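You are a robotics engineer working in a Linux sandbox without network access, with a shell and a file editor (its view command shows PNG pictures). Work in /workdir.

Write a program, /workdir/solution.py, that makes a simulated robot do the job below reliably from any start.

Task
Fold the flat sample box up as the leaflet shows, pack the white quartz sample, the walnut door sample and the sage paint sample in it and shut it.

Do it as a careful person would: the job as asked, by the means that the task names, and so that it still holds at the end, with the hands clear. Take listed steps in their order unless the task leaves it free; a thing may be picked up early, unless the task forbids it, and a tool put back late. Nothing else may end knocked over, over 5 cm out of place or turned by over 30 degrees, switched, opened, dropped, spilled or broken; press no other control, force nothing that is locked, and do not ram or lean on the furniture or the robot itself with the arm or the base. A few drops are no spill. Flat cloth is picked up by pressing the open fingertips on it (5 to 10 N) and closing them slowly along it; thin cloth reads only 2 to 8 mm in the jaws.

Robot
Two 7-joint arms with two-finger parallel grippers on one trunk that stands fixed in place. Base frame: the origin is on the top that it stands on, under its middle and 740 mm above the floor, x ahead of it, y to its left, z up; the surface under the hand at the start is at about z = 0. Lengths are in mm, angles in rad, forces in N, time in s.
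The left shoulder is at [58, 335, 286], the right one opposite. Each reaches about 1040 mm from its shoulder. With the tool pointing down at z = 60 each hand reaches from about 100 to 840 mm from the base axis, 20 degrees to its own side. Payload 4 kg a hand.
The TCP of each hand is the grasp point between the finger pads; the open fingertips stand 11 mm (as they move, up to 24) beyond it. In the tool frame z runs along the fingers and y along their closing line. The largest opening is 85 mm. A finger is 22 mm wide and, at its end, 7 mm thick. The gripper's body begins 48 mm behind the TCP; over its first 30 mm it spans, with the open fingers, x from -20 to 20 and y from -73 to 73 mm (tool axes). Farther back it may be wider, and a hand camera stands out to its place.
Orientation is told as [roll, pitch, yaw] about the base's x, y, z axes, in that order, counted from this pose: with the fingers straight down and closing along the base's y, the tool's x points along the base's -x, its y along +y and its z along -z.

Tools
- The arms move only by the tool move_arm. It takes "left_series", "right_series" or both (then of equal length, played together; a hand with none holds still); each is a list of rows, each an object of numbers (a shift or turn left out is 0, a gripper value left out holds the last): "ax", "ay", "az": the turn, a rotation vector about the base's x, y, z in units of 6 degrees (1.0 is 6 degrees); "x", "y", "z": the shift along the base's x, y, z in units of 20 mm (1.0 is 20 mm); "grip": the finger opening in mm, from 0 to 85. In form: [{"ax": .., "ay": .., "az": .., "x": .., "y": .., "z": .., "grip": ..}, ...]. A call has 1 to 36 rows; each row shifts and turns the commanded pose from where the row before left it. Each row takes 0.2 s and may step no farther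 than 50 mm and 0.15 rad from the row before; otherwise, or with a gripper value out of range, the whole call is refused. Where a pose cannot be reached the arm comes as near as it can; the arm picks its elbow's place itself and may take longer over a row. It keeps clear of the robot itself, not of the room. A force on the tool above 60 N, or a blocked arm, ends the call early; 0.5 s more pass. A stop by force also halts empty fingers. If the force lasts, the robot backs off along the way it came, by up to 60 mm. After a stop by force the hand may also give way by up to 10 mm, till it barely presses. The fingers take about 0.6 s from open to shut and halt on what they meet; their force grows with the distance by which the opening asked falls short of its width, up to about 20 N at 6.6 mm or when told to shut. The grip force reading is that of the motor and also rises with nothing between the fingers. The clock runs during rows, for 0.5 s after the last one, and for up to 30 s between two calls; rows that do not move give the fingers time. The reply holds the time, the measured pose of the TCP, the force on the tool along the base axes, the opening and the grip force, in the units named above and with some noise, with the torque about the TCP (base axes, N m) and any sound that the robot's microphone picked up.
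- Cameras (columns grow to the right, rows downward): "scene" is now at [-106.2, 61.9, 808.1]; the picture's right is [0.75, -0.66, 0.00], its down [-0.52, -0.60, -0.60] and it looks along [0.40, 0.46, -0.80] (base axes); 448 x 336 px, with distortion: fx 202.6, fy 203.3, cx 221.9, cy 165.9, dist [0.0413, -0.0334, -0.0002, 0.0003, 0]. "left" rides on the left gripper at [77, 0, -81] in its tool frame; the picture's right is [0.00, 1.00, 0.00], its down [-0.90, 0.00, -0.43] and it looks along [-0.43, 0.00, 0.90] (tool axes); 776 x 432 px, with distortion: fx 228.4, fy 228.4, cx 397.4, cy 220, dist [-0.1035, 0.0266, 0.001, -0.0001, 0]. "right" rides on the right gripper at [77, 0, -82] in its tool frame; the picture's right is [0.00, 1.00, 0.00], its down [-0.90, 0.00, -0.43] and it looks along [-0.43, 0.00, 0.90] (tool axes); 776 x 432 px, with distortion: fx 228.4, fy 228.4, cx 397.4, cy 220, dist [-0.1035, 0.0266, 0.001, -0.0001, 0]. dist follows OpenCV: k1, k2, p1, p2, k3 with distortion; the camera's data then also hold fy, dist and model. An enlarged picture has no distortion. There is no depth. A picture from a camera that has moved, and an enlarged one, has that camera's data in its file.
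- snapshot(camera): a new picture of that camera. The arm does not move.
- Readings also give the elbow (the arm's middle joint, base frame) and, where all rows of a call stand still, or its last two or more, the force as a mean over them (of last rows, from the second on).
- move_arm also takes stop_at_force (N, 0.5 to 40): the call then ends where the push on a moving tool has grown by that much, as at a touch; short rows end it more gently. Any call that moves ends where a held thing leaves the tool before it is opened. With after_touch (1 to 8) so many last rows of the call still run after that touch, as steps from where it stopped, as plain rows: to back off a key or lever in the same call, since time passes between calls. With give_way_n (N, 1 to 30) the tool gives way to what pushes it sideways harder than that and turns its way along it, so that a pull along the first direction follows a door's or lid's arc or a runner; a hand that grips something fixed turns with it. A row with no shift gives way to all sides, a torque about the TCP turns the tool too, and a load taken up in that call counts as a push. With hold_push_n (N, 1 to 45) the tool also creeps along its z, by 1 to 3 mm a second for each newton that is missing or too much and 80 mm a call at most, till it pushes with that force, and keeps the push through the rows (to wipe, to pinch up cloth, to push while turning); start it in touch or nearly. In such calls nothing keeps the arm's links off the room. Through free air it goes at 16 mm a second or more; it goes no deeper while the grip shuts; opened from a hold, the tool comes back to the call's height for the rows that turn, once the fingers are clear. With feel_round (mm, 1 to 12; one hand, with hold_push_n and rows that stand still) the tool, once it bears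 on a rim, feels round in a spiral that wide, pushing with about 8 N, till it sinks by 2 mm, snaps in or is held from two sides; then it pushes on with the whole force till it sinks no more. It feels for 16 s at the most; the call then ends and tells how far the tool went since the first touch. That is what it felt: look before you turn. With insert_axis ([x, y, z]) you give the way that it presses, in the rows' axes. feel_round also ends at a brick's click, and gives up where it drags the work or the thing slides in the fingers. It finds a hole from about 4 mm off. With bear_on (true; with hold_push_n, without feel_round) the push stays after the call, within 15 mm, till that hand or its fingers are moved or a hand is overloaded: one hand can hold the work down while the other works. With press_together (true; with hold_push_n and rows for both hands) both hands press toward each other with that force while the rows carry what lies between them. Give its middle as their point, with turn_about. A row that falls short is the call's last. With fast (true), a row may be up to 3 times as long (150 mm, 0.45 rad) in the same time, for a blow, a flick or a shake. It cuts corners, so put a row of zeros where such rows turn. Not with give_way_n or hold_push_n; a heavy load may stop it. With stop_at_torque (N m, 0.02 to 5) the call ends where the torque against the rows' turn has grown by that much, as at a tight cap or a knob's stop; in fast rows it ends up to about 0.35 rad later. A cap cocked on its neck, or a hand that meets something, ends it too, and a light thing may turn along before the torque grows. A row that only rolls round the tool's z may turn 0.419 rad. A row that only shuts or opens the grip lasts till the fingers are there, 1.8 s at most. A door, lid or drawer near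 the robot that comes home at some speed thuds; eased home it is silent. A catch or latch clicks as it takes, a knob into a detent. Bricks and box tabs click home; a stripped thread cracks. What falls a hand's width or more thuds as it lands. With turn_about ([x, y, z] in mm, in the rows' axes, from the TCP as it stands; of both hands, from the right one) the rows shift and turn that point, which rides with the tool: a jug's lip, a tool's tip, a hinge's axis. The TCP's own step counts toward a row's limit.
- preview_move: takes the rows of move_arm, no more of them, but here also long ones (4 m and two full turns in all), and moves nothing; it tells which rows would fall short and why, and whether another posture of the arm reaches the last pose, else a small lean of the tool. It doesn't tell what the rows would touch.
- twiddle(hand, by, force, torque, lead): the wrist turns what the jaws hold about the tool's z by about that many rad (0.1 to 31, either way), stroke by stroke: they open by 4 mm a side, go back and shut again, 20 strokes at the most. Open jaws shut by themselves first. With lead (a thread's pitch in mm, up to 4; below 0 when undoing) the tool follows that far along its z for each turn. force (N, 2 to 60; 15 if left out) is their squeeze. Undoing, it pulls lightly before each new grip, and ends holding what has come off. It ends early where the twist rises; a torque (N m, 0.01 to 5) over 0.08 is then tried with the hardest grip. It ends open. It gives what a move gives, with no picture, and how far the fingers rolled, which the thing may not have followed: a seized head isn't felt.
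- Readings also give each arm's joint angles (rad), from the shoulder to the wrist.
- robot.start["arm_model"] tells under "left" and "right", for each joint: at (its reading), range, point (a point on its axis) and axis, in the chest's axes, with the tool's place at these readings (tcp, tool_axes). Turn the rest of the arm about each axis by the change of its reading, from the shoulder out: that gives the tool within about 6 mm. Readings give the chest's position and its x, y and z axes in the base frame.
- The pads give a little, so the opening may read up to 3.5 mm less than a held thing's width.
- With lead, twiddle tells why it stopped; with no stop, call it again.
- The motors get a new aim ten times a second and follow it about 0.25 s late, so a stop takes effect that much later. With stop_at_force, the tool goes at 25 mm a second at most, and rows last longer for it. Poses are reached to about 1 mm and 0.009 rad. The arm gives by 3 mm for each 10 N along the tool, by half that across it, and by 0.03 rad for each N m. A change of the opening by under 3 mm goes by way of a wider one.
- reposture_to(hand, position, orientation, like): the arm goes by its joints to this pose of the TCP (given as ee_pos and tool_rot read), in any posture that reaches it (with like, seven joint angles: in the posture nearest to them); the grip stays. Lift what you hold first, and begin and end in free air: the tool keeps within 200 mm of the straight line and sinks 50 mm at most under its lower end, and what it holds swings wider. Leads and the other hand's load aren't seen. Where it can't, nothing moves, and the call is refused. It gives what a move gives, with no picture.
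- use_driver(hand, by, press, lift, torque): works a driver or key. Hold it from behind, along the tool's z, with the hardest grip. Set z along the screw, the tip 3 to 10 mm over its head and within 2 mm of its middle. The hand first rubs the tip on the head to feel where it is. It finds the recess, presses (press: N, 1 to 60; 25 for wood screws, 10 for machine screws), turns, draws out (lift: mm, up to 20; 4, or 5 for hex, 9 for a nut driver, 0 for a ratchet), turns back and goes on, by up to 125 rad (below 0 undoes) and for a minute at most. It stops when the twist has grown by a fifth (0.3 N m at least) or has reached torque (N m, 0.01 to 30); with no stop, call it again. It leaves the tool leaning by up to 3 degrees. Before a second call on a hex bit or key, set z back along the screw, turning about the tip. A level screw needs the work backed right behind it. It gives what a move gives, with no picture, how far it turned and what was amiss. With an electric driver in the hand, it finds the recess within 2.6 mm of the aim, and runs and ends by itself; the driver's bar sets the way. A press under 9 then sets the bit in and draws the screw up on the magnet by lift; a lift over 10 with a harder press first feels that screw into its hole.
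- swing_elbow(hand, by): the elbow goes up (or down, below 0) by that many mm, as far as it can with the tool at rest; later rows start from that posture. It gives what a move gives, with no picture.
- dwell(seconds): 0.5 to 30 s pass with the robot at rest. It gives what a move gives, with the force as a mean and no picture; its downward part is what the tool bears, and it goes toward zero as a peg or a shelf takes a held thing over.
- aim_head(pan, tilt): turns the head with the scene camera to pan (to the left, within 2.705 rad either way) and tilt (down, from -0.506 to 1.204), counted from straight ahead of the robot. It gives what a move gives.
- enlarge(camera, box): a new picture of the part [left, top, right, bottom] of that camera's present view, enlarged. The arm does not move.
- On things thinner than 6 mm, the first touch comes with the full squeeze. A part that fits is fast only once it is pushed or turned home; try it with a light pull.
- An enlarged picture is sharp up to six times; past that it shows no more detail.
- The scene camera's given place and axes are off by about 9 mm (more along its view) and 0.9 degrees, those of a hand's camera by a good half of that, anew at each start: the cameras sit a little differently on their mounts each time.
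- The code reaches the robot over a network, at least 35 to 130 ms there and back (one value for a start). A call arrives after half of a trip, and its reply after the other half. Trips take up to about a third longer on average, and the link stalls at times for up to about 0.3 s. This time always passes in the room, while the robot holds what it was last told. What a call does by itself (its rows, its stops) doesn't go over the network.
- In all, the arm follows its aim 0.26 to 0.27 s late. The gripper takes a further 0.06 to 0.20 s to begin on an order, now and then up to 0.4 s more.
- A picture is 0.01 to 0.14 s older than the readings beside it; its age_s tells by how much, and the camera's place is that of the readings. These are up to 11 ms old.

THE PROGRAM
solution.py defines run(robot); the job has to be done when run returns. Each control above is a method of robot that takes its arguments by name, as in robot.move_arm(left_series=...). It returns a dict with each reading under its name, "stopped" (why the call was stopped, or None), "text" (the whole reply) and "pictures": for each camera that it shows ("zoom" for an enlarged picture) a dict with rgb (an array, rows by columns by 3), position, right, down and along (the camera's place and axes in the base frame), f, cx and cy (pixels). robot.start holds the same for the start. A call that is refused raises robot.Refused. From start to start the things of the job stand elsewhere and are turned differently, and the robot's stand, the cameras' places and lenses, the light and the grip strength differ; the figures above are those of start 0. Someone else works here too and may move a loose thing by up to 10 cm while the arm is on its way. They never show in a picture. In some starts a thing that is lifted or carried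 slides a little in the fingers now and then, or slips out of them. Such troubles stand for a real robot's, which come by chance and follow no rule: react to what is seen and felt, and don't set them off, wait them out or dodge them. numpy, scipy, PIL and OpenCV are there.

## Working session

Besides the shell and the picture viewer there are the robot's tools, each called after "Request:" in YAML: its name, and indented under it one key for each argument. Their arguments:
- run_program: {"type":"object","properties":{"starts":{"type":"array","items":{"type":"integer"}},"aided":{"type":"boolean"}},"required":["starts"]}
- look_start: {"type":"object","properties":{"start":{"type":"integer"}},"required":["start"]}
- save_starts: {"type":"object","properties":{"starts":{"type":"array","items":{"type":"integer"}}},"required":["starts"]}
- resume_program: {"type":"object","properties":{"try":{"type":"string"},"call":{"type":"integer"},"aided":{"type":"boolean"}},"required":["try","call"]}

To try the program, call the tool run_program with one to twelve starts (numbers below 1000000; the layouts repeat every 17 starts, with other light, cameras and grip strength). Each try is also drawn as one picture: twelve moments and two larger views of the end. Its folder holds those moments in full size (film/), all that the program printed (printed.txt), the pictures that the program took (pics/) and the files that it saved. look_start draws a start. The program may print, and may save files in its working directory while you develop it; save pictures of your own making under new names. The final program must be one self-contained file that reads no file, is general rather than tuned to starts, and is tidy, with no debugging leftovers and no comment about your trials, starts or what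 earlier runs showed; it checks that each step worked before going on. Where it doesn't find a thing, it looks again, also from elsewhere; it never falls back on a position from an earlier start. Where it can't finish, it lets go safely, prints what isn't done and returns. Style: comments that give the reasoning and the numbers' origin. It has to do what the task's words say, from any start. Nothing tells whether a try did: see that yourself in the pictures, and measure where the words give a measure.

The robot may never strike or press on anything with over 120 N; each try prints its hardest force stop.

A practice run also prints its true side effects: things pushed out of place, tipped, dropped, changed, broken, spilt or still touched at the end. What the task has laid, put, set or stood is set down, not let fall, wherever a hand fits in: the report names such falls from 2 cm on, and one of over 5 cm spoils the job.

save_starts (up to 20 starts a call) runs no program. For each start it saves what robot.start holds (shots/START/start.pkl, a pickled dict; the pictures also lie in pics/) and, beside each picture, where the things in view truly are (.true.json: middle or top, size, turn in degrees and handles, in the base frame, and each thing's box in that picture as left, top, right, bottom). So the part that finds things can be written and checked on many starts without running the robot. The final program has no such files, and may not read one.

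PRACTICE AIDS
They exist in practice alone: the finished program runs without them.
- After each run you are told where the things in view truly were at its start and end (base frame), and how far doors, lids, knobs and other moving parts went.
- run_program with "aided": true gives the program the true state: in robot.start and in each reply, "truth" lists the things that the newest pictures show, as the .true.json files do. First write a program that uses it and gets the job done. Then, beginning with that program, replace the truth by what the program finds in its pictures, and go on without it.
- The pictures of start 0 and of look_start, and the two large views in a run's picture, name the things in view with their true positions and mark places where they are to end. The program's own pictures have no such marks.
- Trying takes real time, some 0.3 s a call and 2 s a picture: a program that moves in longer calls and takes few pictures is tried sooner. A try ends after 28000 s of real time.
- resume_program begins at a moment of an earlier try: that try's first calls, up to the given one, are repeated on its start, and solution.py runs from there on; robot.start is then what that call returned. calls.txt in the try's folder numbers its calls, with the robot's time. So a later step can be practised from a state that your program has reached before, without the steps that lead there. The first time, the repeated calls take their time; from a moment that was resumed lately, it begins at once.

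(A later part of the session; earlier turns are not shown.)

```bash
cd /workdir && cat dev/src/70_job.py dev/src/45_strokes.py
```

```text
# --------------------------------------------------------------------------- the job

CREASE_FORCE = 25.0
SEAT_FORCE = 30.0
LIFT_ANGLE = np.radians(46)  # lifted this far, a panel stays up by 20 degrees


class Job(Crew):
    def stroke(self, hand, poses, **options):
        """Moves through poses given in the box's frame."""
        self.hands.must_move(hand, *self.in_room(poses), **options)

    # ---- folding

    def lift_edge(self, hand, edge, length, beyond, force):
        """Gets a panel that lies flat off the table, by friction on its edge; True if it rose.

        The fingertips find the table and then the edge, press toward the crease and rise. The
        arm bends by a centimetre under that push, so each move is set by the force that it feels.
        """
        hands = self.hands
        out = placed(self.seen.place)[0] @ edge.out
        self.stroke(hand, edge.poses([(length + beyond, HOVER), (length + beyond, 12)]), step=30.0)
        if not hands.shift(hand, -18 * UP, step=3.0, stop_at_force=3.0):
            raise Trouble("the fingertips did not find the table")
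        hands.shift(hand, (11 - beyond) * out, step=9.0)
        if not hands.shift(hand, -30 * out, step=3.0, stop_at_force=min(6.0, 0.7 * force)):
            return False
        self.note("edge", hand)
        start = to = hands.pose(hand)[0]
        stride = max(9.0, length / 11)
        wanted = -force * out + UP
        for _ in range(16):
            aim = hands.aim[hand][0]
            by = to - hands.pose(hand)[0] + hands.give(hand) @ (wanted + hands.force(hand))
            hands.must_move(hand, [aim + by / 2] + [aim + by] * 3)
            self.note("lift", hand)
            at, felt = hands.pose(hand)[0], hands.force(hand)
            height, inward = (at - start)[2], (start - at) @ out
            if height < 4 and inward > 12 or hands.force(self.holder)[2] < 10:
                raise Trouble("the box slides away under the holding hand")
            angle = np.arcsin(np.clip(height / length, 0, 0.9))
            radial = np.cos(angle) * out + np.sin(angle) * UP
            push = felt @ radial
            if height > 4 and (push < min(2, force / 4) or angle > LIFT_ANGLE or inward > 0.4 * length):
                break
            ahead = angle + (stride if height > 4 else 4 if push > 0.75 * force else 0) / length
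            to = at + length * (np.cos(ahead) * out + np.sin(ahead) * UP - radial)
            wanted = -force * radial + (push * radial - felt if height > 4 else 2 * UP)
        hands.must_move(hand, [at + 3 * radial, start + 16 * out + (height + 4) * UP], step=12.0)
        self.note("released", hand)
        return height > 4 and np.linalg.norm(felt) > min(1.8, force / 4)

    def fold_flat_panel(self, name, hand, choice):
        edge = EdgeStroke(name, *choice)
        length = panel_length(name)
        points = push_points(length, DEEPEST[kind_of(name)])
        # Leaning against the push to come, the holding hand adds its friction to the table's.
        self.hold_down(0.22 * self.hands.force(self.holder)[2] * placed(self.seen.place)[0] @ edge.out)
        if self.seen.angles.get(name, 0) < 14 and not self.lift_edge(hand, edge, length, 18, edge_force(name)):
            raise Trouble("its edge slips off the fingertips")
        self.stroke(hand, edge.poses([(points[0][0], 12), points[0]]), step=15.0)
        self.stroke(hand, edge.poses(points), step=7.0)
        self.note("deepest", hand)
        if name == "lid flap":
            self.hands.wait(hand, 24)
            self.note("creased", hand)
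        elif name not in ROLL:
            self.hands.bear_down(hand, CREASE_FORCE, 24)
            self.note("creased", hand)
        x, z = points[-1]
        self.stroke(hand, edge.poses([(x + 12, z + 30), (x + 30, HOVER + 30)] if x < 0 else
                                     [(length, z - 15), (length + 10, HOVER + 10)]), step=20.0)

    def fold_ear(self, name, hand, choice):
        angles = self.seen.angles
        sweep = np.linspace(angles.get(name, 0) - 22, DEEPEST["ear"], 14)
        P, R, opening = ear_path(name, angles, sweep, *choice)
        self.stroke(hand, (P[:2], R[:2], opening[:2]), step=20.0)
        self.stroke(hand, (P[2:-1], R[2:-1], opening[2:-1]), step=12.0, stop_at_force=14.0)
        self.hands.wait(hand, 24)
        self.note("deepest", hand)
        P, R, opening = ear_path(name, angles, [120, 90], *choice)
        self.stroke(hand, (P[1:], R[1:], opening[1:]), step=20.0)

    def stand_side(self, name, hand, choice):
        P, R, opening = self.in_room(stand_path(name, *choice))
        self.hands.must_move(hand, P[:2], R[:2], 0, step=25.0)
        self.hands.must_move(hand, P[2], step=8.0)
        self.note("pushed", hand)
        self.hands.must_move(hand, P[3:], step=20.0)

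    def pinch_and_lift(self, hand, poses, back):
        """The jaws come down, shut, lift, wait for the crease to set, and leave by the last poses."""
        hands = self.hands
        P, R, opening = self.in_room(poses)
        hands.work(hand, P[:2], R[:2], opening[:2], step=20.0)
        hands.work(hand, P[2:3], R[2:3], opening[2:3])
        hands.wait(hand, 2)
        self.note("pinched", hand)
        hands.work(hand, P[3:-back], R[3:-back], opening[3:-back], step=10.0)
        hands.wait(hand, 20)
        self.note("raised", hand)
        hands.work(hand, P[-back:], R[-back:], opening[-back:], step=14.0)

    def lift_lid(self, name, hand, choice):
        self.pinch_and_lift(hand, lift_path(*choice), 2)

    def roll_front(self, name, hand, choice):
        hands = self.hands
        P, R, opening = self.in_room(jaw_poses(name, roll_lines(self.seen.angles), *choice))
        hands.work(hand, P[:2], R[:2], opening[:2], step=20.0)
        hands.work(hand, P[2:-1], R[2:-1], opening[2:-1], step=8.0, angle=0.07)
        self.note("rolled", hand)
        hands.set_grip(hand, 0)
        hands.wait(hand, 12)
        self.note("squeezed", hand)
        hands.set_grip(hand, 26)
        hands.work(hand, P[-1:], R[-1:], opening[-1:], step=20.0)

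    def seat_tabs(self, name, hand, choice):
        hands = self.hands
        P, R, _ = self.in_room(seat_path(*choice))
        hands.must_move(hand, [P[0], P[1] + 8 * UP], R[0], 0, step=20.0)
        hands.move(hand, P[1] - 3 * UP, step=3.0, stop_at_force=4.0)
        hands.bear_down(hand, SEAT_FORCE, 15)
        self.note("seated", hand)
        hands.must_move(hand, P[0], step=15.0)

    def stand_lid(self, name, hand, choice):
        edge = EdgeStroke(name, *choice)
        rise, back = upright_points(self.seen.angles.get("back wall", 0) + self.seen.angles.get("lid", 0))
        self.stroke(hand, edge.poses(rise[:2]), step=25.0)
        self.stroke(hand, edge.poses(rise[2:]), step=14.0)
        self.hands.wait(hand, 25)
        self.note("held", hand)
        self.stroke(hand, edge.poses(back), step=25.0)

    def shut_lid(self, name, hand, choice):
        hands = self.hands

        def poses(lines):
            return self.in_room(jaw_poses("back wall", lines, *choice))

        lines = shut_lines(self.seen.angles.get("back wall", 0) + self.seen.angles.get("lid", 0))
        hands.work(hand, *poses(lines[:2]), step=25.0)
        for k in range(2, len(lines), 3):
            hands.work(hand, *poses(lines[k:k + 3]), step=14.0)
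            self.note(f"lid {k}", hand)
            if np.linalg.norm(hands.force(hand)) > 8:
                raise Trouble("the lid is stuck")
        for slope, opening in ((TUCK_SLOPE, 65), (164, 59)):
            hands.work(hand, *poses([shut_line(slope, opening)] * 4))
            self.note(f"squeezed {opening}", hand)
            if not hands.glide(hand, *poses([shut_line(TUCKED_SLOPE, opening)]), step=2.5,
                               stop_at_force=5.0):
                break
        else:
            raise Trouble("its flap does not go in")
        self.note("lowered", hand)
        hands.glide(hand, *poses([shut_line(a, opening) for a in (175, SHUT_SLOPE)]), step=2.5,
                    stop_at_force=10.0)
        hands.wait(hand, 28)
        self.note("pressed", hand)
        hands.move(hand, hands.aim[hand][0] + np.outer([10, 90], UP), step=20.0)

    def pack(self, name):
        R, t = placed(self.seen.place)
        x, y, yaw = BERTHS[name]
        goal = np.array([*(R @ [x, y, 0] + t)[:2], yaw + self.seen.place[2]])
        if not any(self.carry(name, hand, goal, CARD, 57.0, low)
                   for low in (True, False) for hand in self.takers(name)):
            raise OutOfReach("no hand can take it to the box")
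        self.packed.add(name)

    def steps_from(self, index):
        """The steps from this one on, each with the box as the one before leaves it."""
        angles, steps = self.seen.angles, []
        for kind, name in STEPS[index:index + 9]:
            steps.append(pack_step(name, angles, self.takers(name) or HANDS) if kind == "pack"
                         else make_step(kind, name, angles))
            angles = after(kind, name, angles)
        return steps

    def do(self, index, shunned):
        kind, name = STEPS[index]
        angles = self.seen.angles
        step = (pack_step(name, angles, self.takers(name) or HANDS) if kind == "pack"
                else make_step(kind, name, angles))
        score = step.score(self.arms, self.seen.place, self.seen.room, MARGIN)
        self.trace("score", score)
        stuck = any(np.linalg.norm(self.seen.place - place) < 25 for place in shunned)
        if standing_walls(angles) and (stuck or score is None or score < FAIR_SCORE - 8):
            self.shift_box(self.steps_from(index), shunned)
        if kind == "pack":
            return self.pack(name)
        pairs = step.pairs(self.arms, self.seen.place, self.seen.room.solids)
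        if pairs:
            _, _, way, *_ = pairs[0]
            low = step.work.balls[way].reshape(-1, 3)
            self.clear(on_places(np.vstack([low[low[:, 2] < 45], step.points]), self.seen.place), self.seen.place)
        hand, choice = self.take_places(step)
        self.trace("way", hand, choice)
        {"crease": self.fold_flat_panel, "ear": self.fold_ear, "stand": self.stand_side,
         "roll": self.roll_front, "seat": self.seat_tabs, "lift": self.lift_lid,
         "upright": self.stand_lid, "shut": self.shut_lid}[kind](name, hand, choice)
        self.seen.look(hand)
        self.note("done", hand)

    def back_off(self):
        """After a failed step: the hands open a little and rise clear of the box."""
        hands = self.hands
        for hand in sorted(HANDS, key=lambda h: h == self.holder):
            P, R = hands.aim[hand] = hands.pose(hand)
            if 1 < hands.width(hand) < 60:
                hands.set_grip(hand, hands.width(hand) + 16)
            rise = HOVER - (P + TIP * R[:, 2])[2]
            if rise > 5:
                hands.move(hand, P + rise * UP, step=15.0)
        self.holder = None


# --------------------------------------------------------------------------- the strokes

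HOVER = 78.0  # fingertip height that clears the standing walls
LEANS = (0, -12, 12, -24, 24, -34, 34)


def hold_ways(spots, beside):
    """Shut fingertips press the card on the table; they lean only the way that they are stiff."""
    def make(spot, heading, lean, roll):
        R = turn(UP, heading) @ turn(EY, lean) @ turn(UP, roll) @ TOOL_DOWN
        low = np.abs(R[2, :2]) @ TIP_HALF
        tip = np.array([(*spot, HOVER), (*spot, CARD)]) + low * UP
        return tip - TIP * R[:, 2], [R, R], [0, 0]

    choices = [(lean * 0.25 + lean ** 2 / 200 + 2 * (roll > 0), (spot, heading, lean, roll))
               for spot in spots for heading in range(0, 360, 30) for lean in (0, 14, 27, 38)
               for roll in (0, 180) if lean or not roll]
    return Ways(make, choices, beside, room=8.0)


class EdgeStroke:
    """Shut fingertips that work on a panel from beyond its free edge, narrow side first.

    Points are (way out from the crease, height) of the fingertips' leading lower edge.
    """

    def __init__(self, name, along, lean, flip):
        point, self.out, axis = crease(name)
        self.origin = point * [1, 1, 0] + along * axis
        self.R = turn(self.out, lean) @ tool_axes(-UP, flip * axis)
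        self.edge = (TIP * self.R[:, 2] - TIP_HALF[0] * self.out
                     - TIP_HALF[1] * abs(self.R[2, 1]) * UP)

    def poses(self, points):
        points = np.array(points, float)
        P = self.origin + points[:, :1] * self.out + points[:, 1:] * UP - self.edge
        return P, np.repeat(self.R[None], len(P), 0), np.zeros(len(P))


def push_points(length, deepest, under=14.0):
    """Where the fingertips go to push a slightly raised panel over to `deepest` degrees.

    Up to the upright their side bears on the panel's edge, then their end on its back.
    """
    points = [(length + 14, 2.0), (length - 4, 2.0)]
    for a in np.radians(np.linspace(36, deepest, int((deepest - 36) / 9) + 2)):
        radius = length - under * np.clip((np.degrees(a) - 70) / 25, 0, 1)
        drop = under * np.clip((95 - np.degrees(a)) / 25, 0, 1)
        points.append((radius * np.cos(a) + CARD / 2 * np.sin(a),
                       CARD / 2 * (1 - np.cos(a)) + radius * np.sin(a) - drop))
    return points


def edge_ways(name, points, alongs, beside):
    """Ways for an EdgeStroke through `points`, from and to a place above the walls."""
    points = np.array(points, float)
    keys = points[np.linspace(0, len(points) - 1, 4).astype(int)]
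    keys = np.vstack([(keys[0, 0] + 8, HOVER), (keys[0, 0] + 8, 0), keys[1:],
                      (keys[-1, 0], HOVER + 10)])
    return finger_ways(lambda *choice: EdgeStroke(name, *choice).poses(keys), alongs, beside)


def ear_path(name, angles, sweep, heading, lean, roll):
    """The side of the shut fingers takes an ear round its upright crease, through `sweep`.

    The push also tips the side wall inward, and the ear's end then drags on the card under it.
    So the fingertips begin low and far out, and rise only once the ear is well on its way.
    """
    R = turn(UP, heading) @ turn(EY, lean) @ turn(UP, roll) @ TOOL_DOWN
    side, shift = panel_frames(angles)[PANELS[name][0]]
    point, out, axis = crease(name)
    fingers = np.array(list(itertools.product((-11, 11), (-7, 7), (0, -24)))) @ R.T
    tips = []
    for angle in sweep:
        share = np.clip(angle / 70, 0, 1)
        height = 17 + 8 * share
        point[1] = np.sign(point[1]) * (FLOOR_Y + height)
        fold = side @ turn(axis, angle)
        back = -fold[:, 2]
        standoff = CARD / 2 - (fingers @ back).min()
        tip = side @ point + shift + (45 - 7 * share) * fold @ out + standoff * back
        tips.append([*tip[:2], height + np.abs(R[2, :2]) @ TIP_HALF])
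    tips = np.array([[*tips[0][:2], HOVER], *tips, [*tips[-1][:2], HOVER]])
    return tips - TIP * R[:, 2], np.repeat(R[None], len(tips), 0), np.zeros(len(tips))


def ear_ways(name, angles, sweep, beside):
    """Early in the sweep the fingertips have to lead: the hand may not lean over the ear."""
    side = panel_frames(angles)[PANELS[name][0]][0]
    backs = -(side @ turn(crease(name)[2], np.array([0.0, 40.0])))[:, :, 2]
    choices = [(lean * 0.25 + lean ** 2 / 150, (heading, lean, roll))
               for heading in range(0, 360, 30) for lean in (0, 14, 26)
               for roll in (0, 90, 180, 270) if lean or not roll
               if (backs @ turn(UP, heading) @ EX).min() * lean > -0.5]
    return Ways(lambda *choice: ear_path(name, angles, sweep, *choice), choices, beside)


def stand_path(name, along, lean, flip):
    """The side of the shut fingers pushes a side wall from outside to just past the upright."""
    return EdgeStroke(name, along, lean, flip).poses(
        [(24, HOVER), (24, 30), (-5, 30), (14, 34), (14, HOVER)])


def finger_ways(make, alongs, beside):
    """Ways for a stroke that may be made anywhere along a crease, and leaning along it."""
    return Ways(make, [(abs(lean) * 0.2 + lean ** 2 / 150 + abs(along) * 0.04, (along, lean, flip))
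                       for along in alongs for lean in LEANS for flip in (-1, 1)], beside)


def jaw_poses(name, lines, along, lean, flip):
    """Poses of jaws that close across a panel's crease, leaning along it by `lean`.

    Each line: the outer fingertip's place (out from the crease, height), the tool's tilt outward
    and the opening.
    """
    point, out, axis = crease(name)
    P, R = [], []
    for x, z, tilt, opening in lines:
        upright = turn(axis, -tilt) @ tool_axes(-UP, flip * out)
        middle = (point * [1, 1, 0] + along * axis + x * out + z * UP
                  - opening / 2 * flip * upright[:, 1])
        leaning = upright @ turn(EY, lean * flip)
        P.append(middle - TIP_HALF[0] * abs(np.sin(np.radians(lean))) * upright[:, 2] / 2
                 - tip_reach(opening) * leaning[:, 2])
        R.append(leaning)
    return np.array(P), np.array(R), np.array(lines, float)[:, 3]


def jaw_ways(name, lines, alongs, beside):
    choices = [(abs(lean) * 0.3 + lean ** 2 / 100 + abs(along) * 0.04, (along, lean, flip))
               for along in alongs for lean in LEANS for flip in (-1, 1)]
    return Ways(lambda *choice: jaw_poses(name, lines, *choice), choices, beside)


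def inner_wall_line(angles):
    """The inner wall's crease and its free edge, each as (out from the front crease, height)."""
    R, t = panel_frames(angles)["inner wall"]
    ends = np.array([(INNER_X, 0, CARD / 2), (INNER_END, 0, CARD / 2)]) @ R.T + t
    return ends[:, [0, 2]] - [FLOOR_X, 0]


def roll_lines(angles):
    """The tip of the inner finger pushes the front wall up and the inner wall over and down. The
    outer finger follows, and keeps the front wall up once the push begins to point outward."""
    def touch(wall, top, slope):
        root = inner_wall_line({"front wall": wall, "wall top": top})[0]
        sine, cosine = np.sin(np.radians(slope)), np.cos(np.radians(slope))
        return root + 32 * np.array([cosine, sine]) + CARD / 2 * np.array([sine, -cosine])

    start, top = angles.get("front wall", 0), angles.get("wall top", 0)
    bend = top + angles.get("inner wall", 0)
    across, along = np.array([0.866, -0.5]), np.array([0.5, 0.866])  # at a tilt of 30 degrees
    tips = [touch(wall, top, wall + bend) + 50 * across for wall in np.linspace(start, 90, 4)]
    tips += [touch(90, slope - 100, slope) + 48 * across for slope in (120, 143)]
    tips = [tips[0] + 22 * across + 50 * along, tips[0] + 22 * across] + tips
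    lines = [(*tip, 30, 43) for tip in tips]
    for slope in range(165, 226, 15):
        x, z = touch(90, min(slope - 100, 96), slope)
        tilt = np.interp(slope, [195, 255], [30, 0])
        outer = np.interp(slope, [165, 195], [6, CARD / 2])
        opening = (outer - x) / np.cos(np.radians(tilt))
        lines.append((outer, z - opening * np.sin(np.radians(tilt)), tilt, opening))
    # The tabs scrape over the floor before they reach their slots. The pads would hold the inner
    # wall down on it, so they shut on its very end.
    return lines + [(1.5, 15, 10, 29), (1.5, 7, 0, 26), (1.5, 7, 0, 10), (11.5, HOVER + 5, 0, 30)]


def seat_path(along, lean, flip):
    """The end of the shut fingers comes down across the wall top."""
    return EdgeStroke("front wall", along, lean, flip).poses([(-15.5, 88), (-15.5, 55)])


def grip_lines(name, angles):
    """Jaws come down over a standing wall and shut on it, half way up."""
    if name == "front wall":
        middle = 3.35 - CARD - 3.7  # the roll is 9.7 mm thick, inward of its crease
    else:
        middle = 30 * np.cos(np.radians(angles[name]))
    return [(middle + 24, HOVER, 0, 48), (middle + 24, 25, 0, 48), (middle, 25, 0, 0)]


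def lift_path(side, lean, flip):
    """The jaws take a standing wing and lift the lid by it, round the back wall's crease.

    They lean inward as the wing does: bent back to the upright, it would stay so.
    """
    point, _, axis = crease("back wall")
    _, out, wing_axis = crease(side + " lid wing")
    fold = turn(wing_axis, 103.0)
    grip = np.array([-238.0, SIDES[side] * LID_Y, CARD / 2]) + 14 * fold @ out
    P, R, opening = [], [], []
    for wall, above, width in ([(0, 64, 36), (0, 0, 36)] + [(a, 0, 0) for a in range(0, 51, 10)]
                               + [(50, 0, 36), (50, 45, 36)]):
        across = turn(axis, wall) @ fold[:, 2]
        down = turn(axis, lean + 0.4 * wall) @ -UP
        R.append(tool_axes(unit(down - (down @ across) * across), flip * across))
        tip = point + turn(axis, wall) @ (grip - point)
        P.append(tip - (tip_reach(width) + above) * R[-1][:, 2])
        opening.append(width)
    return np.array(P), np.array(R), np.array(opening, float)


def lift_ways(beside):
    choices = [(abs(lean + 10) * 0.25 + (lean + 10) ** 2 / 150, (side, lean, flip))
               for side in SIDES for lean in (-20, -10, 0, 12) for flip in (-1, 1)]
    return Ways(lift_path, choices, beside)


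def lid_point(slope):
    """Where a fingertip goes to push the lid from behind to this slope.

    It is (way out from the back wall's crease, height). Up to 90 degrees the back wall and the
    lid rise as one, with the finger's side at the lid's end. Then the wall stands against the
    ears and the lid goes on alone, with the finger's end on its back.
    """
    a, wall = np.radians([slope, min(slope, 90)])
    radius = np.interp(slope, [70, 95, 150], [LID_LENGTH, LID_LENGTH - 20, 124])
    drop = np.interp(slope, [70, 95], [17, 0])
    return np.array([BACK * np.cos(wall) + radius * np.cos(a) + CARD / 2 * np.sin(a), max(
        BACK * np.sin(wall) + radius * np.sin(a) + CARD / 2 * (1 - np.cos(a)) - drop, 4)])


def slopes(start, end):
    return np.linspace(start, end, int(abs(end - start) / 7) + 2)


def upright_points(slope):
    """The shut fingers come down behind the lid's end, push it just past upright and go back."""
    rise = [lid_point(a) for a in slopes(slope - 4, 98)]
    back = [lid_point(a) for a in slopes(90, 40)]
    return np.array([rise[0] + (25, 90), rise[0] + (25, 0), *rise]), np.array(
        [*back, back[-1] + (30, 70)])


def shut_line(slope, opening=85.0):
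    """The rear fingertip pushes the lid, whose end is between the open jaws. As the hand tilts
    forward, the front fingertip comes to stand before the flap, 10 mm above the flap's edge.
    Once the flap is in, the hand levels out, which keeps that fingertip above the wall top."""
    ahead = np.interp(slope, [TUCKED_SLOPE, SHUT_SLOPE], [0, 7])
    tilt = np.interp(slope, [110, 155, TUCKED_SLOPE, SHUT_SLOPE], [0, -18, -18, 6])
    return *(lid_point(slope) - (ahead, 0)), tilt, opening


def shut_lines(slope):
    x, z, *rest = shut_line(slope - 4)
    return [(x + 15, z + 70, *rest), (x + 15, z, *rest)] + [
        shut_line(a) for a in slopes(slope - 4, TUCK_SLOPE)]


# The flap's edge comes down to the wall top at a slope of 166 degrees; at 170 it is well inside.
TUCK_SLOPE, TUCKED_SLOPE, SHUT_SLOPE = 160.0, 169.5, 181.0
# How deep each crease is folded. Held there for some seconds, card springs back to 0.6 of that.
# The sides yield only 162 degrees, as their ears then bear on the flat walls.
DEEPEST = {"side": 168.0, "ear": 156.0, "front wall": 84.0, "wing": 168.0, "flap": 140.0}
ALONGS = {"side": (0, -50, 50), "front wall": (0, -40, 40), "wing": (0, -22, 22),
          "flap": (0, -35, 35)}
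FLOOR_SPOTS = [(0, 0), (-50, -45), (-50, 45), (50, -45), (50, 45)]
LID_SPOTS = [(-240, 0), (-190, -40), (-190, 40), (-290, -40), (-290, 40), (-175, 0),
             (-250, -45), (-250, 45)]


def kind_of(name):
    return name if name in DEEPEST else name.split()[-1]


def edge_force(name):
    """The push (N) against a flat panel's edge whose friction then lifts it.

    A crease breaks at 0.22 N m, which takes 10 N on a short panel. The long front flap needs 3 N,
    and with more than 10 N it would buckle and break the wrong crease.
    """
    return 7.0 if name in ROLL else 15.0


def panel_length(name):
    """From a crease to the panel's free edge."""
    point, out, _ = crease(name)
    return ((outline("inner wall" if name in ROLL else name) - point) @ out).max()


def make_step(kind, name, angles):
    """A step of this kind on the named panel, with the box standing as `angles` say."""
    if kind in ("lift", "upright", "shut"):
        moving = ["back wall", "lid"] + LID_FLAPS
    else:
        moving = ROLL if name in ROLL else [name] + [e for e in EARS if PANELS[e][0] == name]
    beside = raised_solids(angles, without=moving)
    stages, shove = [{name: 90}], None
    footing = outline("floor") * 0.8
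    if kind in ("crease", "ear"):
        deepest = DEEPEST[kind_of(name)]
        stages.append({name: deepest})
    if kind == "crease":
        length, alongs = panel_length(name), ALONGS[kind_of(name)]
        work = edge_ways(name, push_points(length, deepest), alongs, beside)
        point, out, axis = crease(name)
        footing = np.vstack([footing] + [point + (length + 36) * out + a * axis for a in alongs])
        shove = -out * edge_force(name)
    elif kind == "ear":
        work = ear_ways(name, angles, [angles.get(name, 0) - 22, 40, 100, deepest], beside)
    elif kind == "stand":
        work = finger_ways(lambda *choice: stand_path(name, *choice), (0, -55, 55), beside)
    elif kind == "roll":
        work = jaw_ways(name, roll_lines(angles), (0, -45, 45), beside)
        stages.append({name: 90, "wall top": 80})
    elif kind == "seat":
        work = finger_ways(seat_path, (0, -40, 40), beside)
    elif kind == "lift":
        work, stages = lift_ways(beside), [{name: 50}]
    else:
        slope = angles.get("back wall", 0) + angles.get("lid", 0)
        if kind == "upright":
            keys = np.vstack(upright_points(slope))[::2]
            work = finger_ways(lambda *choice: EdgeStroke(name, *choice).poses(keys), (0, -45, 45), beside)
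        else:
            lines = shut_lines(slope)[::3] + [shut_line(SHUT_SLOPE)]
            work = jaw_ways("back wall", lines, (0, -35, 35), beside)
        stages = [{"back wall": 92, "lid": 12}]
    if name in LID_FLAPS:
        footing = np.vstack([footing, outline("lid")])
    stages = [angles] + [{**angles, **stage} for stage in stages]
    swept = sum((raised_solids(stage, set(PANELS) - set(moving)) for stage in stages[1:]),
                raised_solids(angles))
    hold = None if kind in ("seat", "shut") else hold_ways(
        LID_SPOTS if name in LID_FLAPS else FLOOR_SPOTS, swept)
    return Step(work, hold, stages, footing, shove)


# The samples, measured in pictures; and their places in the box (x, y, turn). The first lies
# across at the back, where the gap between the ears leaves room for a finger. That keeps all
# three 10 mm from where the lid's flap and wings come down, with a finger's room between them.
SAMPLE_HALF = np.array([50.0, 24.0, 10.0])
BERTHS = {"white quartz sample": (-55.0, 0.0, 90.0), "walnut door sample": (24.0, -32.0, 0.0),
          "sage paint sample": (24.0, 32.0, 0.0)}
GRASP_LEANS = (0, -14, 14, -28, 28)
HIGH = 120.0  # a sample is lifted this far if there is no low way for it


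def sample_solid(spot):
    return solid((*spot[:2], SAMPLE_HALF[2]), SAMPLE_HALF, turn(UP, spot[2]))


def grasp_poses(spots, heights, lean, flip):
    """The TCP's poses for a sample held at these spots and heights: the jaws across it, the
    fingertips 5 mm above its underside."""
    R = turn(UP, 90 - 90 * flip) @ turn(EY, lean) @ TOOL_DOWN
    P = (5 + abs(R[2, 0]) * TIP_HALF[0]) * UP - tip_reach(48) * R[:, 2]
    turned, shift = placed(spots)
    return turned @ P + shift + np.outer(heights, UP), turned @ R


def grasp_ways(spot, floor, opening, beside, leans=GRASP_LEANS):
    """Ways to take a sample up from a spot, or to put it down there."""
    return Ways(lambda *grasp: (*grasp_poses([spot] * 2, [floor + HOVER, floor], *grasp), [opening] * 2),
                [(abs(lean) * 0.5, (lean, flip)) for lean in leans for flip in (1, -1)],
                beside, room=0.0)


def pack_step(name, angles, workers=HANDS):
    work = grasp_ways(BERTHS[name], CARD, 56.0, raised_solids(angles), leans=GRASP_LEANS[:3])
    return Step(work, None, [angles], outline("floor"), workers=workers)


def after(kind, name, angles):
    """The angles that a step is expected to leave."""
    rest = {"side": 90, "ear": 90, "front wall": 42, "wing": 98, "flap": 80}
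    if kind == "crease":
        ears = {ear: -41 for ear in EARS if PANELS[ear][0] == name}
        return {**angles, name: rest[kind_of(name)], **ears}
    if kind == "ear":
        return {**angles, name: rest["ear"], PANELS[name][0]: 81}
    return {**angles, **{
        "stand": {name: 89}, 
        "roll": dict.fromkeys(ROLL + EARS[::2], 90), "lift": {name: 13}, "upright": {name: 36},
        "seat": {}, "pack": {}, "shut": {"back wall": 90, "lid": 90}}[kind]}


TRAY_STEPS = [("crease", "right side"), ("crease", "left side"), ("ear", "right back ear"),
              ("ear", "right front ear"), ("stand", "right side"), ("ear", "left front ear"),
              ("ear", "left back ear"), ("stand", "left side"), ("crease", "front wall"),
              ("roll", "front wall"), ("seat", "front wall")]
LID_STEPS = [("crease", name) for name in LID_FLAPS] + [("lift", "back wall"),
                                                         ("upright", "back wall")]
STEPS = TRAY_STEPS + LID_STEPS + [("pack", name) for name in BERTHS] + [("shut", "lid")]
```

```bash
cd /workdir && df -h . | tail -1; du -sh runs; nproc; free -g | head -2; ls runs/058_start9 runs/058_start9/pics | head -30; cat dev/mock.py; sed -n 1,200p dev/truthroom.py | cut -c1-220 | grep -v "^KNOWN\|^ *[0-9]*: \[" | head -60; tail -5 tmp/mock_b.txt | cut -c1-600
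```

```text
/dev/vda        252G  2.0G   80G   3% /
491M	runs
2
               total        used        free      shared  buff/cache   available
Mem:               3           0           3           0           0           3
runs/058_start9:
calls.txt
film
film.png
log.txt
pics
printed.txt
solution.py

runs/058_start9/pics:
563_left.json
563_left.png
564_left.json
564_left.png
565_right.json
565_right.png
575_right.json
575_right.png
577_right.json
577_right.png
579_right.json
579_right.png
581_right.json
581_right.png
583_right.json
583_right.png
585_right.json
585_right.png
587_right.json
587_right.png
"""Kinematic stand-in for the robot: catches code errors and planning dead ends offline."""
import os; os.environ['OMP_NUM_THREADS']=os.environ['OPENBLAS_NUM_THREADS']='1'
import copy, pickle, json, sys, time
os.chdir('/workdir/tmp')
src = open('/workdir/tmp/mock_solution.py').read().replace("open('log.txt'", f"open('mock{sys.argv[1]}.txt'")
G = {'__name__': 'solution'}; exec(compile(src, '/workdir/tmp/mock_solution.py', 'exec'), G); globals().update({k: v for k, v in G.items() if k != '__name__'})
class Mock:
    class Refused(Exception): pass
    def __init__(s, k):
        s.start = pickle.load(open(f'/workdir/shots/{k}/start.pkl', 'rb')); s.T = {}; s.k = k
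        for c in ('scene', 'left', 'right'):
            for x in json.load(open(f'/workdir/shots/{k}/pics/000_{c}.true.json'))['things']: s.T[x['name']] = x
        s.start['truth'] = list(s.T.values()); s.start.setdefault('text', '')
        s.arms = {h: Arm(s.start, h) for h in HANDS}; s.q = {h: np.array(s.start[h+'_joint angles']) for h in HANDS}
        s.w = {h: 85. for h in HANDS}; s.F = {h: np.zeros(3) for h in HANDS}; s.t = 0; s.calls = 0
    def set(s, name, a):
        n = 'flat sample box '+name; s.T[n] = {**s.T.get(n, {'name': n}), 'now': a}
    def reply(s, stopped=None):
        s.calls += 1; r = {'stopped': stopped, 'text': stopped or '', 'time_s': s.t, 'truth': list(s.T.values()), 'pictures': {}}
        for h in HANDS:
            _, _, P, R = s.arms[h].forward(s.q[h])
            r.update({h+'_ee_pos': P, h+'_tool_rot': Rotation.from_matrix(R@TOOL_DOWN).as_euler('xyz'), h+'_joint angles': s.q[h], h+'_ft_force': s.F[h], h+'_grip_width': s.w[h]})
        return r
    def move_arm(s, left_series=None, right_series=None, **o):
        why = None
        for h, rows in (('left', left_series), ('right', right_series)):
            if not rows: continue
            assert len(rows) <= 36
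            _, _, P, R = s.arms[h].forward(s.q[h])
            for r in rows:
                d = 20*np.array([r.get(k, 0) for k in 'xyz']); v = np.radians(6)*np.array([r.get('a'+k, 0) for k in 'xyz'])
                assert np.linalg.norm(d) <= 50 and np.linalg.norm(v) <= 0.15 or o.get('fast'), (d, v)
                P = P+d; R = Rotation.from_rotvec(v).as_matrix()@R
                for _ in range(6): s.q[h], e = s.arms[h].step(s.q[h], P, R)
                if e > 0.004 or s.arms[h].joint_room(s.q[h]) < 0: why = 'out of reach (mock)'
                if 'grip' in r: assert 0 <= r['grip'] <= 85; s.w[h] = r['grip'] or s.held
            s.F[h] = UP*o.get('hold_push_n', 0)
        s.t += 0.2*len(left_series or right_series)+0.6
        return s.reply(why or ('touch' if 'stop_at_force' in o and s.touch else None))
    touch = False; held = 0
    def reposture_to(s, hand, position, orientation, like):
        s.t += 0.8+2.86*np.abs(np.array(like)-s.q[hand]).max(); s.q[hand] = np.array(like); return s.reply()
    def snapshot(s, camera): return s.reply()
    def dwell(s, seconds): s.t += seconds; return s.reply()
def install(m):
    """Lets the mock's world follow what the program means to do."""
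    if not hasattr(Job, '_do'): Job._do, Job._slide, Job._carry = Job.do, Job.slide, Job.carry
    out = []
    def do(self, index, *a):
        kind, name = STEPS[index]; state = copy.deepcopy((m.T, m.q, m.w))
        try: Job._do(self, index, *a)
        except Trouble as t:
            out.append(f'!!{kind} {name}: {t}')
            if sum(o.startswith('!!') for o in out) == 1: pickle.dump((index, m.T, m.q, m.w, self.packed, state), open(f'fail{m.k}.pkl', 'wb'))
            raise
        for n, v in after(kind, name, self.seen.angles).items(): m.set(n, v)
        self.hands.reply = m.reply(); self.seen.update(); out.append(f"{kind[:2]}{(self.holder or '-')[0]}{m.t:.0f}")
    def look(s, hand):
        b = m.T['flat sample box']
        m.T['flat sample box'] = {**b, 'centre': [*s.place[:2], 2], 'yaw': s.place[2] + 90}
        for n, v in s.samples.items(): m.T[n] = {**m.T[n], 'centre': [*v[:2], 10], 'yaw': v[2]}
        s.hands.reply = m.reply(); s.update()
    def slide(self, *a):
        m.held = 3; r = Job._slide(self, *a); m.held = 0; x, y, w = self.seen.place
        out.append(f'[{(x+y)*.707:.0f},{(x-y)*.707:.0f},{wrap(w-45):.0f}]' if self.seen.wall_d < 500 else f'[{x:.0f},{y:.0f},{w:.0f}]'); return r
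    def carry(self, name, hand, *a):
        m.held = 47; r = Job._carry(self, name, hand, *a); m.held = 0
        if r: out.append(f'({name[:2]}{hand[0]}{"" if a[-1] else "^"})')
        return r
    Job.do, Job.slide, Job.carry, TrueEyes.look = do, slide, carry, look
    Job.lift_edge = lambda *a: True
    return out
def failed(k, before=False):
    """The job as it stood at its first failure."""
    m = Mock(k); index, m.T, m.q, m.w, packed, state = pickle.load(open(f'fail{k}.pkl', 'rb'))
    if before: m.T, m.q, m.w = state
    m.start.update(m.reply()); out = install(m); job = Job(m); job.packed = packed
    job.trace = lambda *a: print(*a)
    return m, job, index
if __name__ == '__main__':
    for k in map(int, sys.argv[1:]):
        m = Mock(k); G['TRUTH'].clear(); G['LAST'].clear(); t0 = time.time(); out = install(m)
        G['run'](m); print(k, ' '.join(out), f'calls {m.calls} cpu {time.time()-t0:.0f}', flush=True)
def truth_room(T):
    lf = T['sample box leaflet']; yaw = lf['yaw']
    # table yaw: 45 or 0
    A = abs(wrap(yaw-45,180)) < 22
    n = np.array([.7071,-.7071,0]) if A else EX
    c = np.array([*lf['centre'][:2],0.]); Ry = turn(UP,yaw)
    if Ry[:,1]@n < 0: Ry = turn(UP,yaw+180)
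    d = 395 if A else 575
    ax = np.column_stack([n,np.cross(UP,n),UP])
    items=[solid(n*(d+500),(500,3000,3000),ax)]
    items += LEAFLET_SOLIDS.moved(*placed([*c[:2], yaw])).items
    return Room(Solids(items), [(-.7071,.7071,285),(.7071,.7071,940),(-.7071,-.7071,250)] if A else [(-1,0,105),(0,1,425),(0,-1,760)]), n, d
START = None
6 crr31 crl74 [42,-1,-8] [-31,-25,-18] [-390,-154,-100] ear182 eal221 stl239 eal263 !!ear left back ear: the right arm finds no route [-334,-126,-115] ear359 str377 crl408 !!roll front wall: the arms cannot get at it [-164,-126,58] !!roll front wall: the arms cannot get at it [-249,-126,73] ror484 se-526 !!crease lid flap: the right arm finds no route [-362,-154,95] !!crease lid flap: the right arm finds no route [-419,-98,178] crr655 crr691 crl732 lir805 !!upright back wall: the right arm finds no route [-362,-98,-107] !!upright back wall: the right arm finds no route [-320,-140,-107] !!uprig
14 (wal) crr64 crl99 (whl) [479,-86,-124] ear188 ear207 str213 eal251 ear275 stl297 crl316 rol352 se-376 [252,56,-154] crr436 crr479 crr523 lir552 upr591 (whl^) pa-637 (wal) pa-662 (sal) pa-696 sh-729 calls 380 cpu 54
12 crr45 crl86 (wal) [504,13,-25] !!ear right back ear: the arms cannot get at it [532,-43,-18] ear162 ear182 str193 ear213 eal237 stl257 (sal) crr333 ror354 se-373 [575,112,-32] crl411 crl453 crr495 lil526 upl559 (whl) pa-578 (wal) pa-595 (sal) pa-614 !!shut lid: the left hand was stopped: out of reach (mock) calls 355 cpu 80
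16 crr32 crl78 [549,-109,-6] ear139 ear159 str168 ear188 eal237 stl265 crr299 ror340 se-371 (whl) [704,-123,17] crl435 crr475 crr513 [534,-10,-111] lir568 upr594 (whl) pa-622 (wal) pa-640 (sal) pa-655 sh-688 calls 372 cpu 74
30 (whl) crr60 crl110 [289,-177,-8] [275,-179,-8] [162,-190,-5] !!ear right back ear: the left hand was stopped: out of reach (mock) eal250 ear291 str298 eal329 eal350 stl361 crr396 [-319,-139,86] !!roll front wall: the arms cannot get at it [-248,-125,72] !!roll front wall: the arms cannot get at it [-220,-153,49] !!roll front wall: the arms cannot get at it calls 257 cpu 95
```

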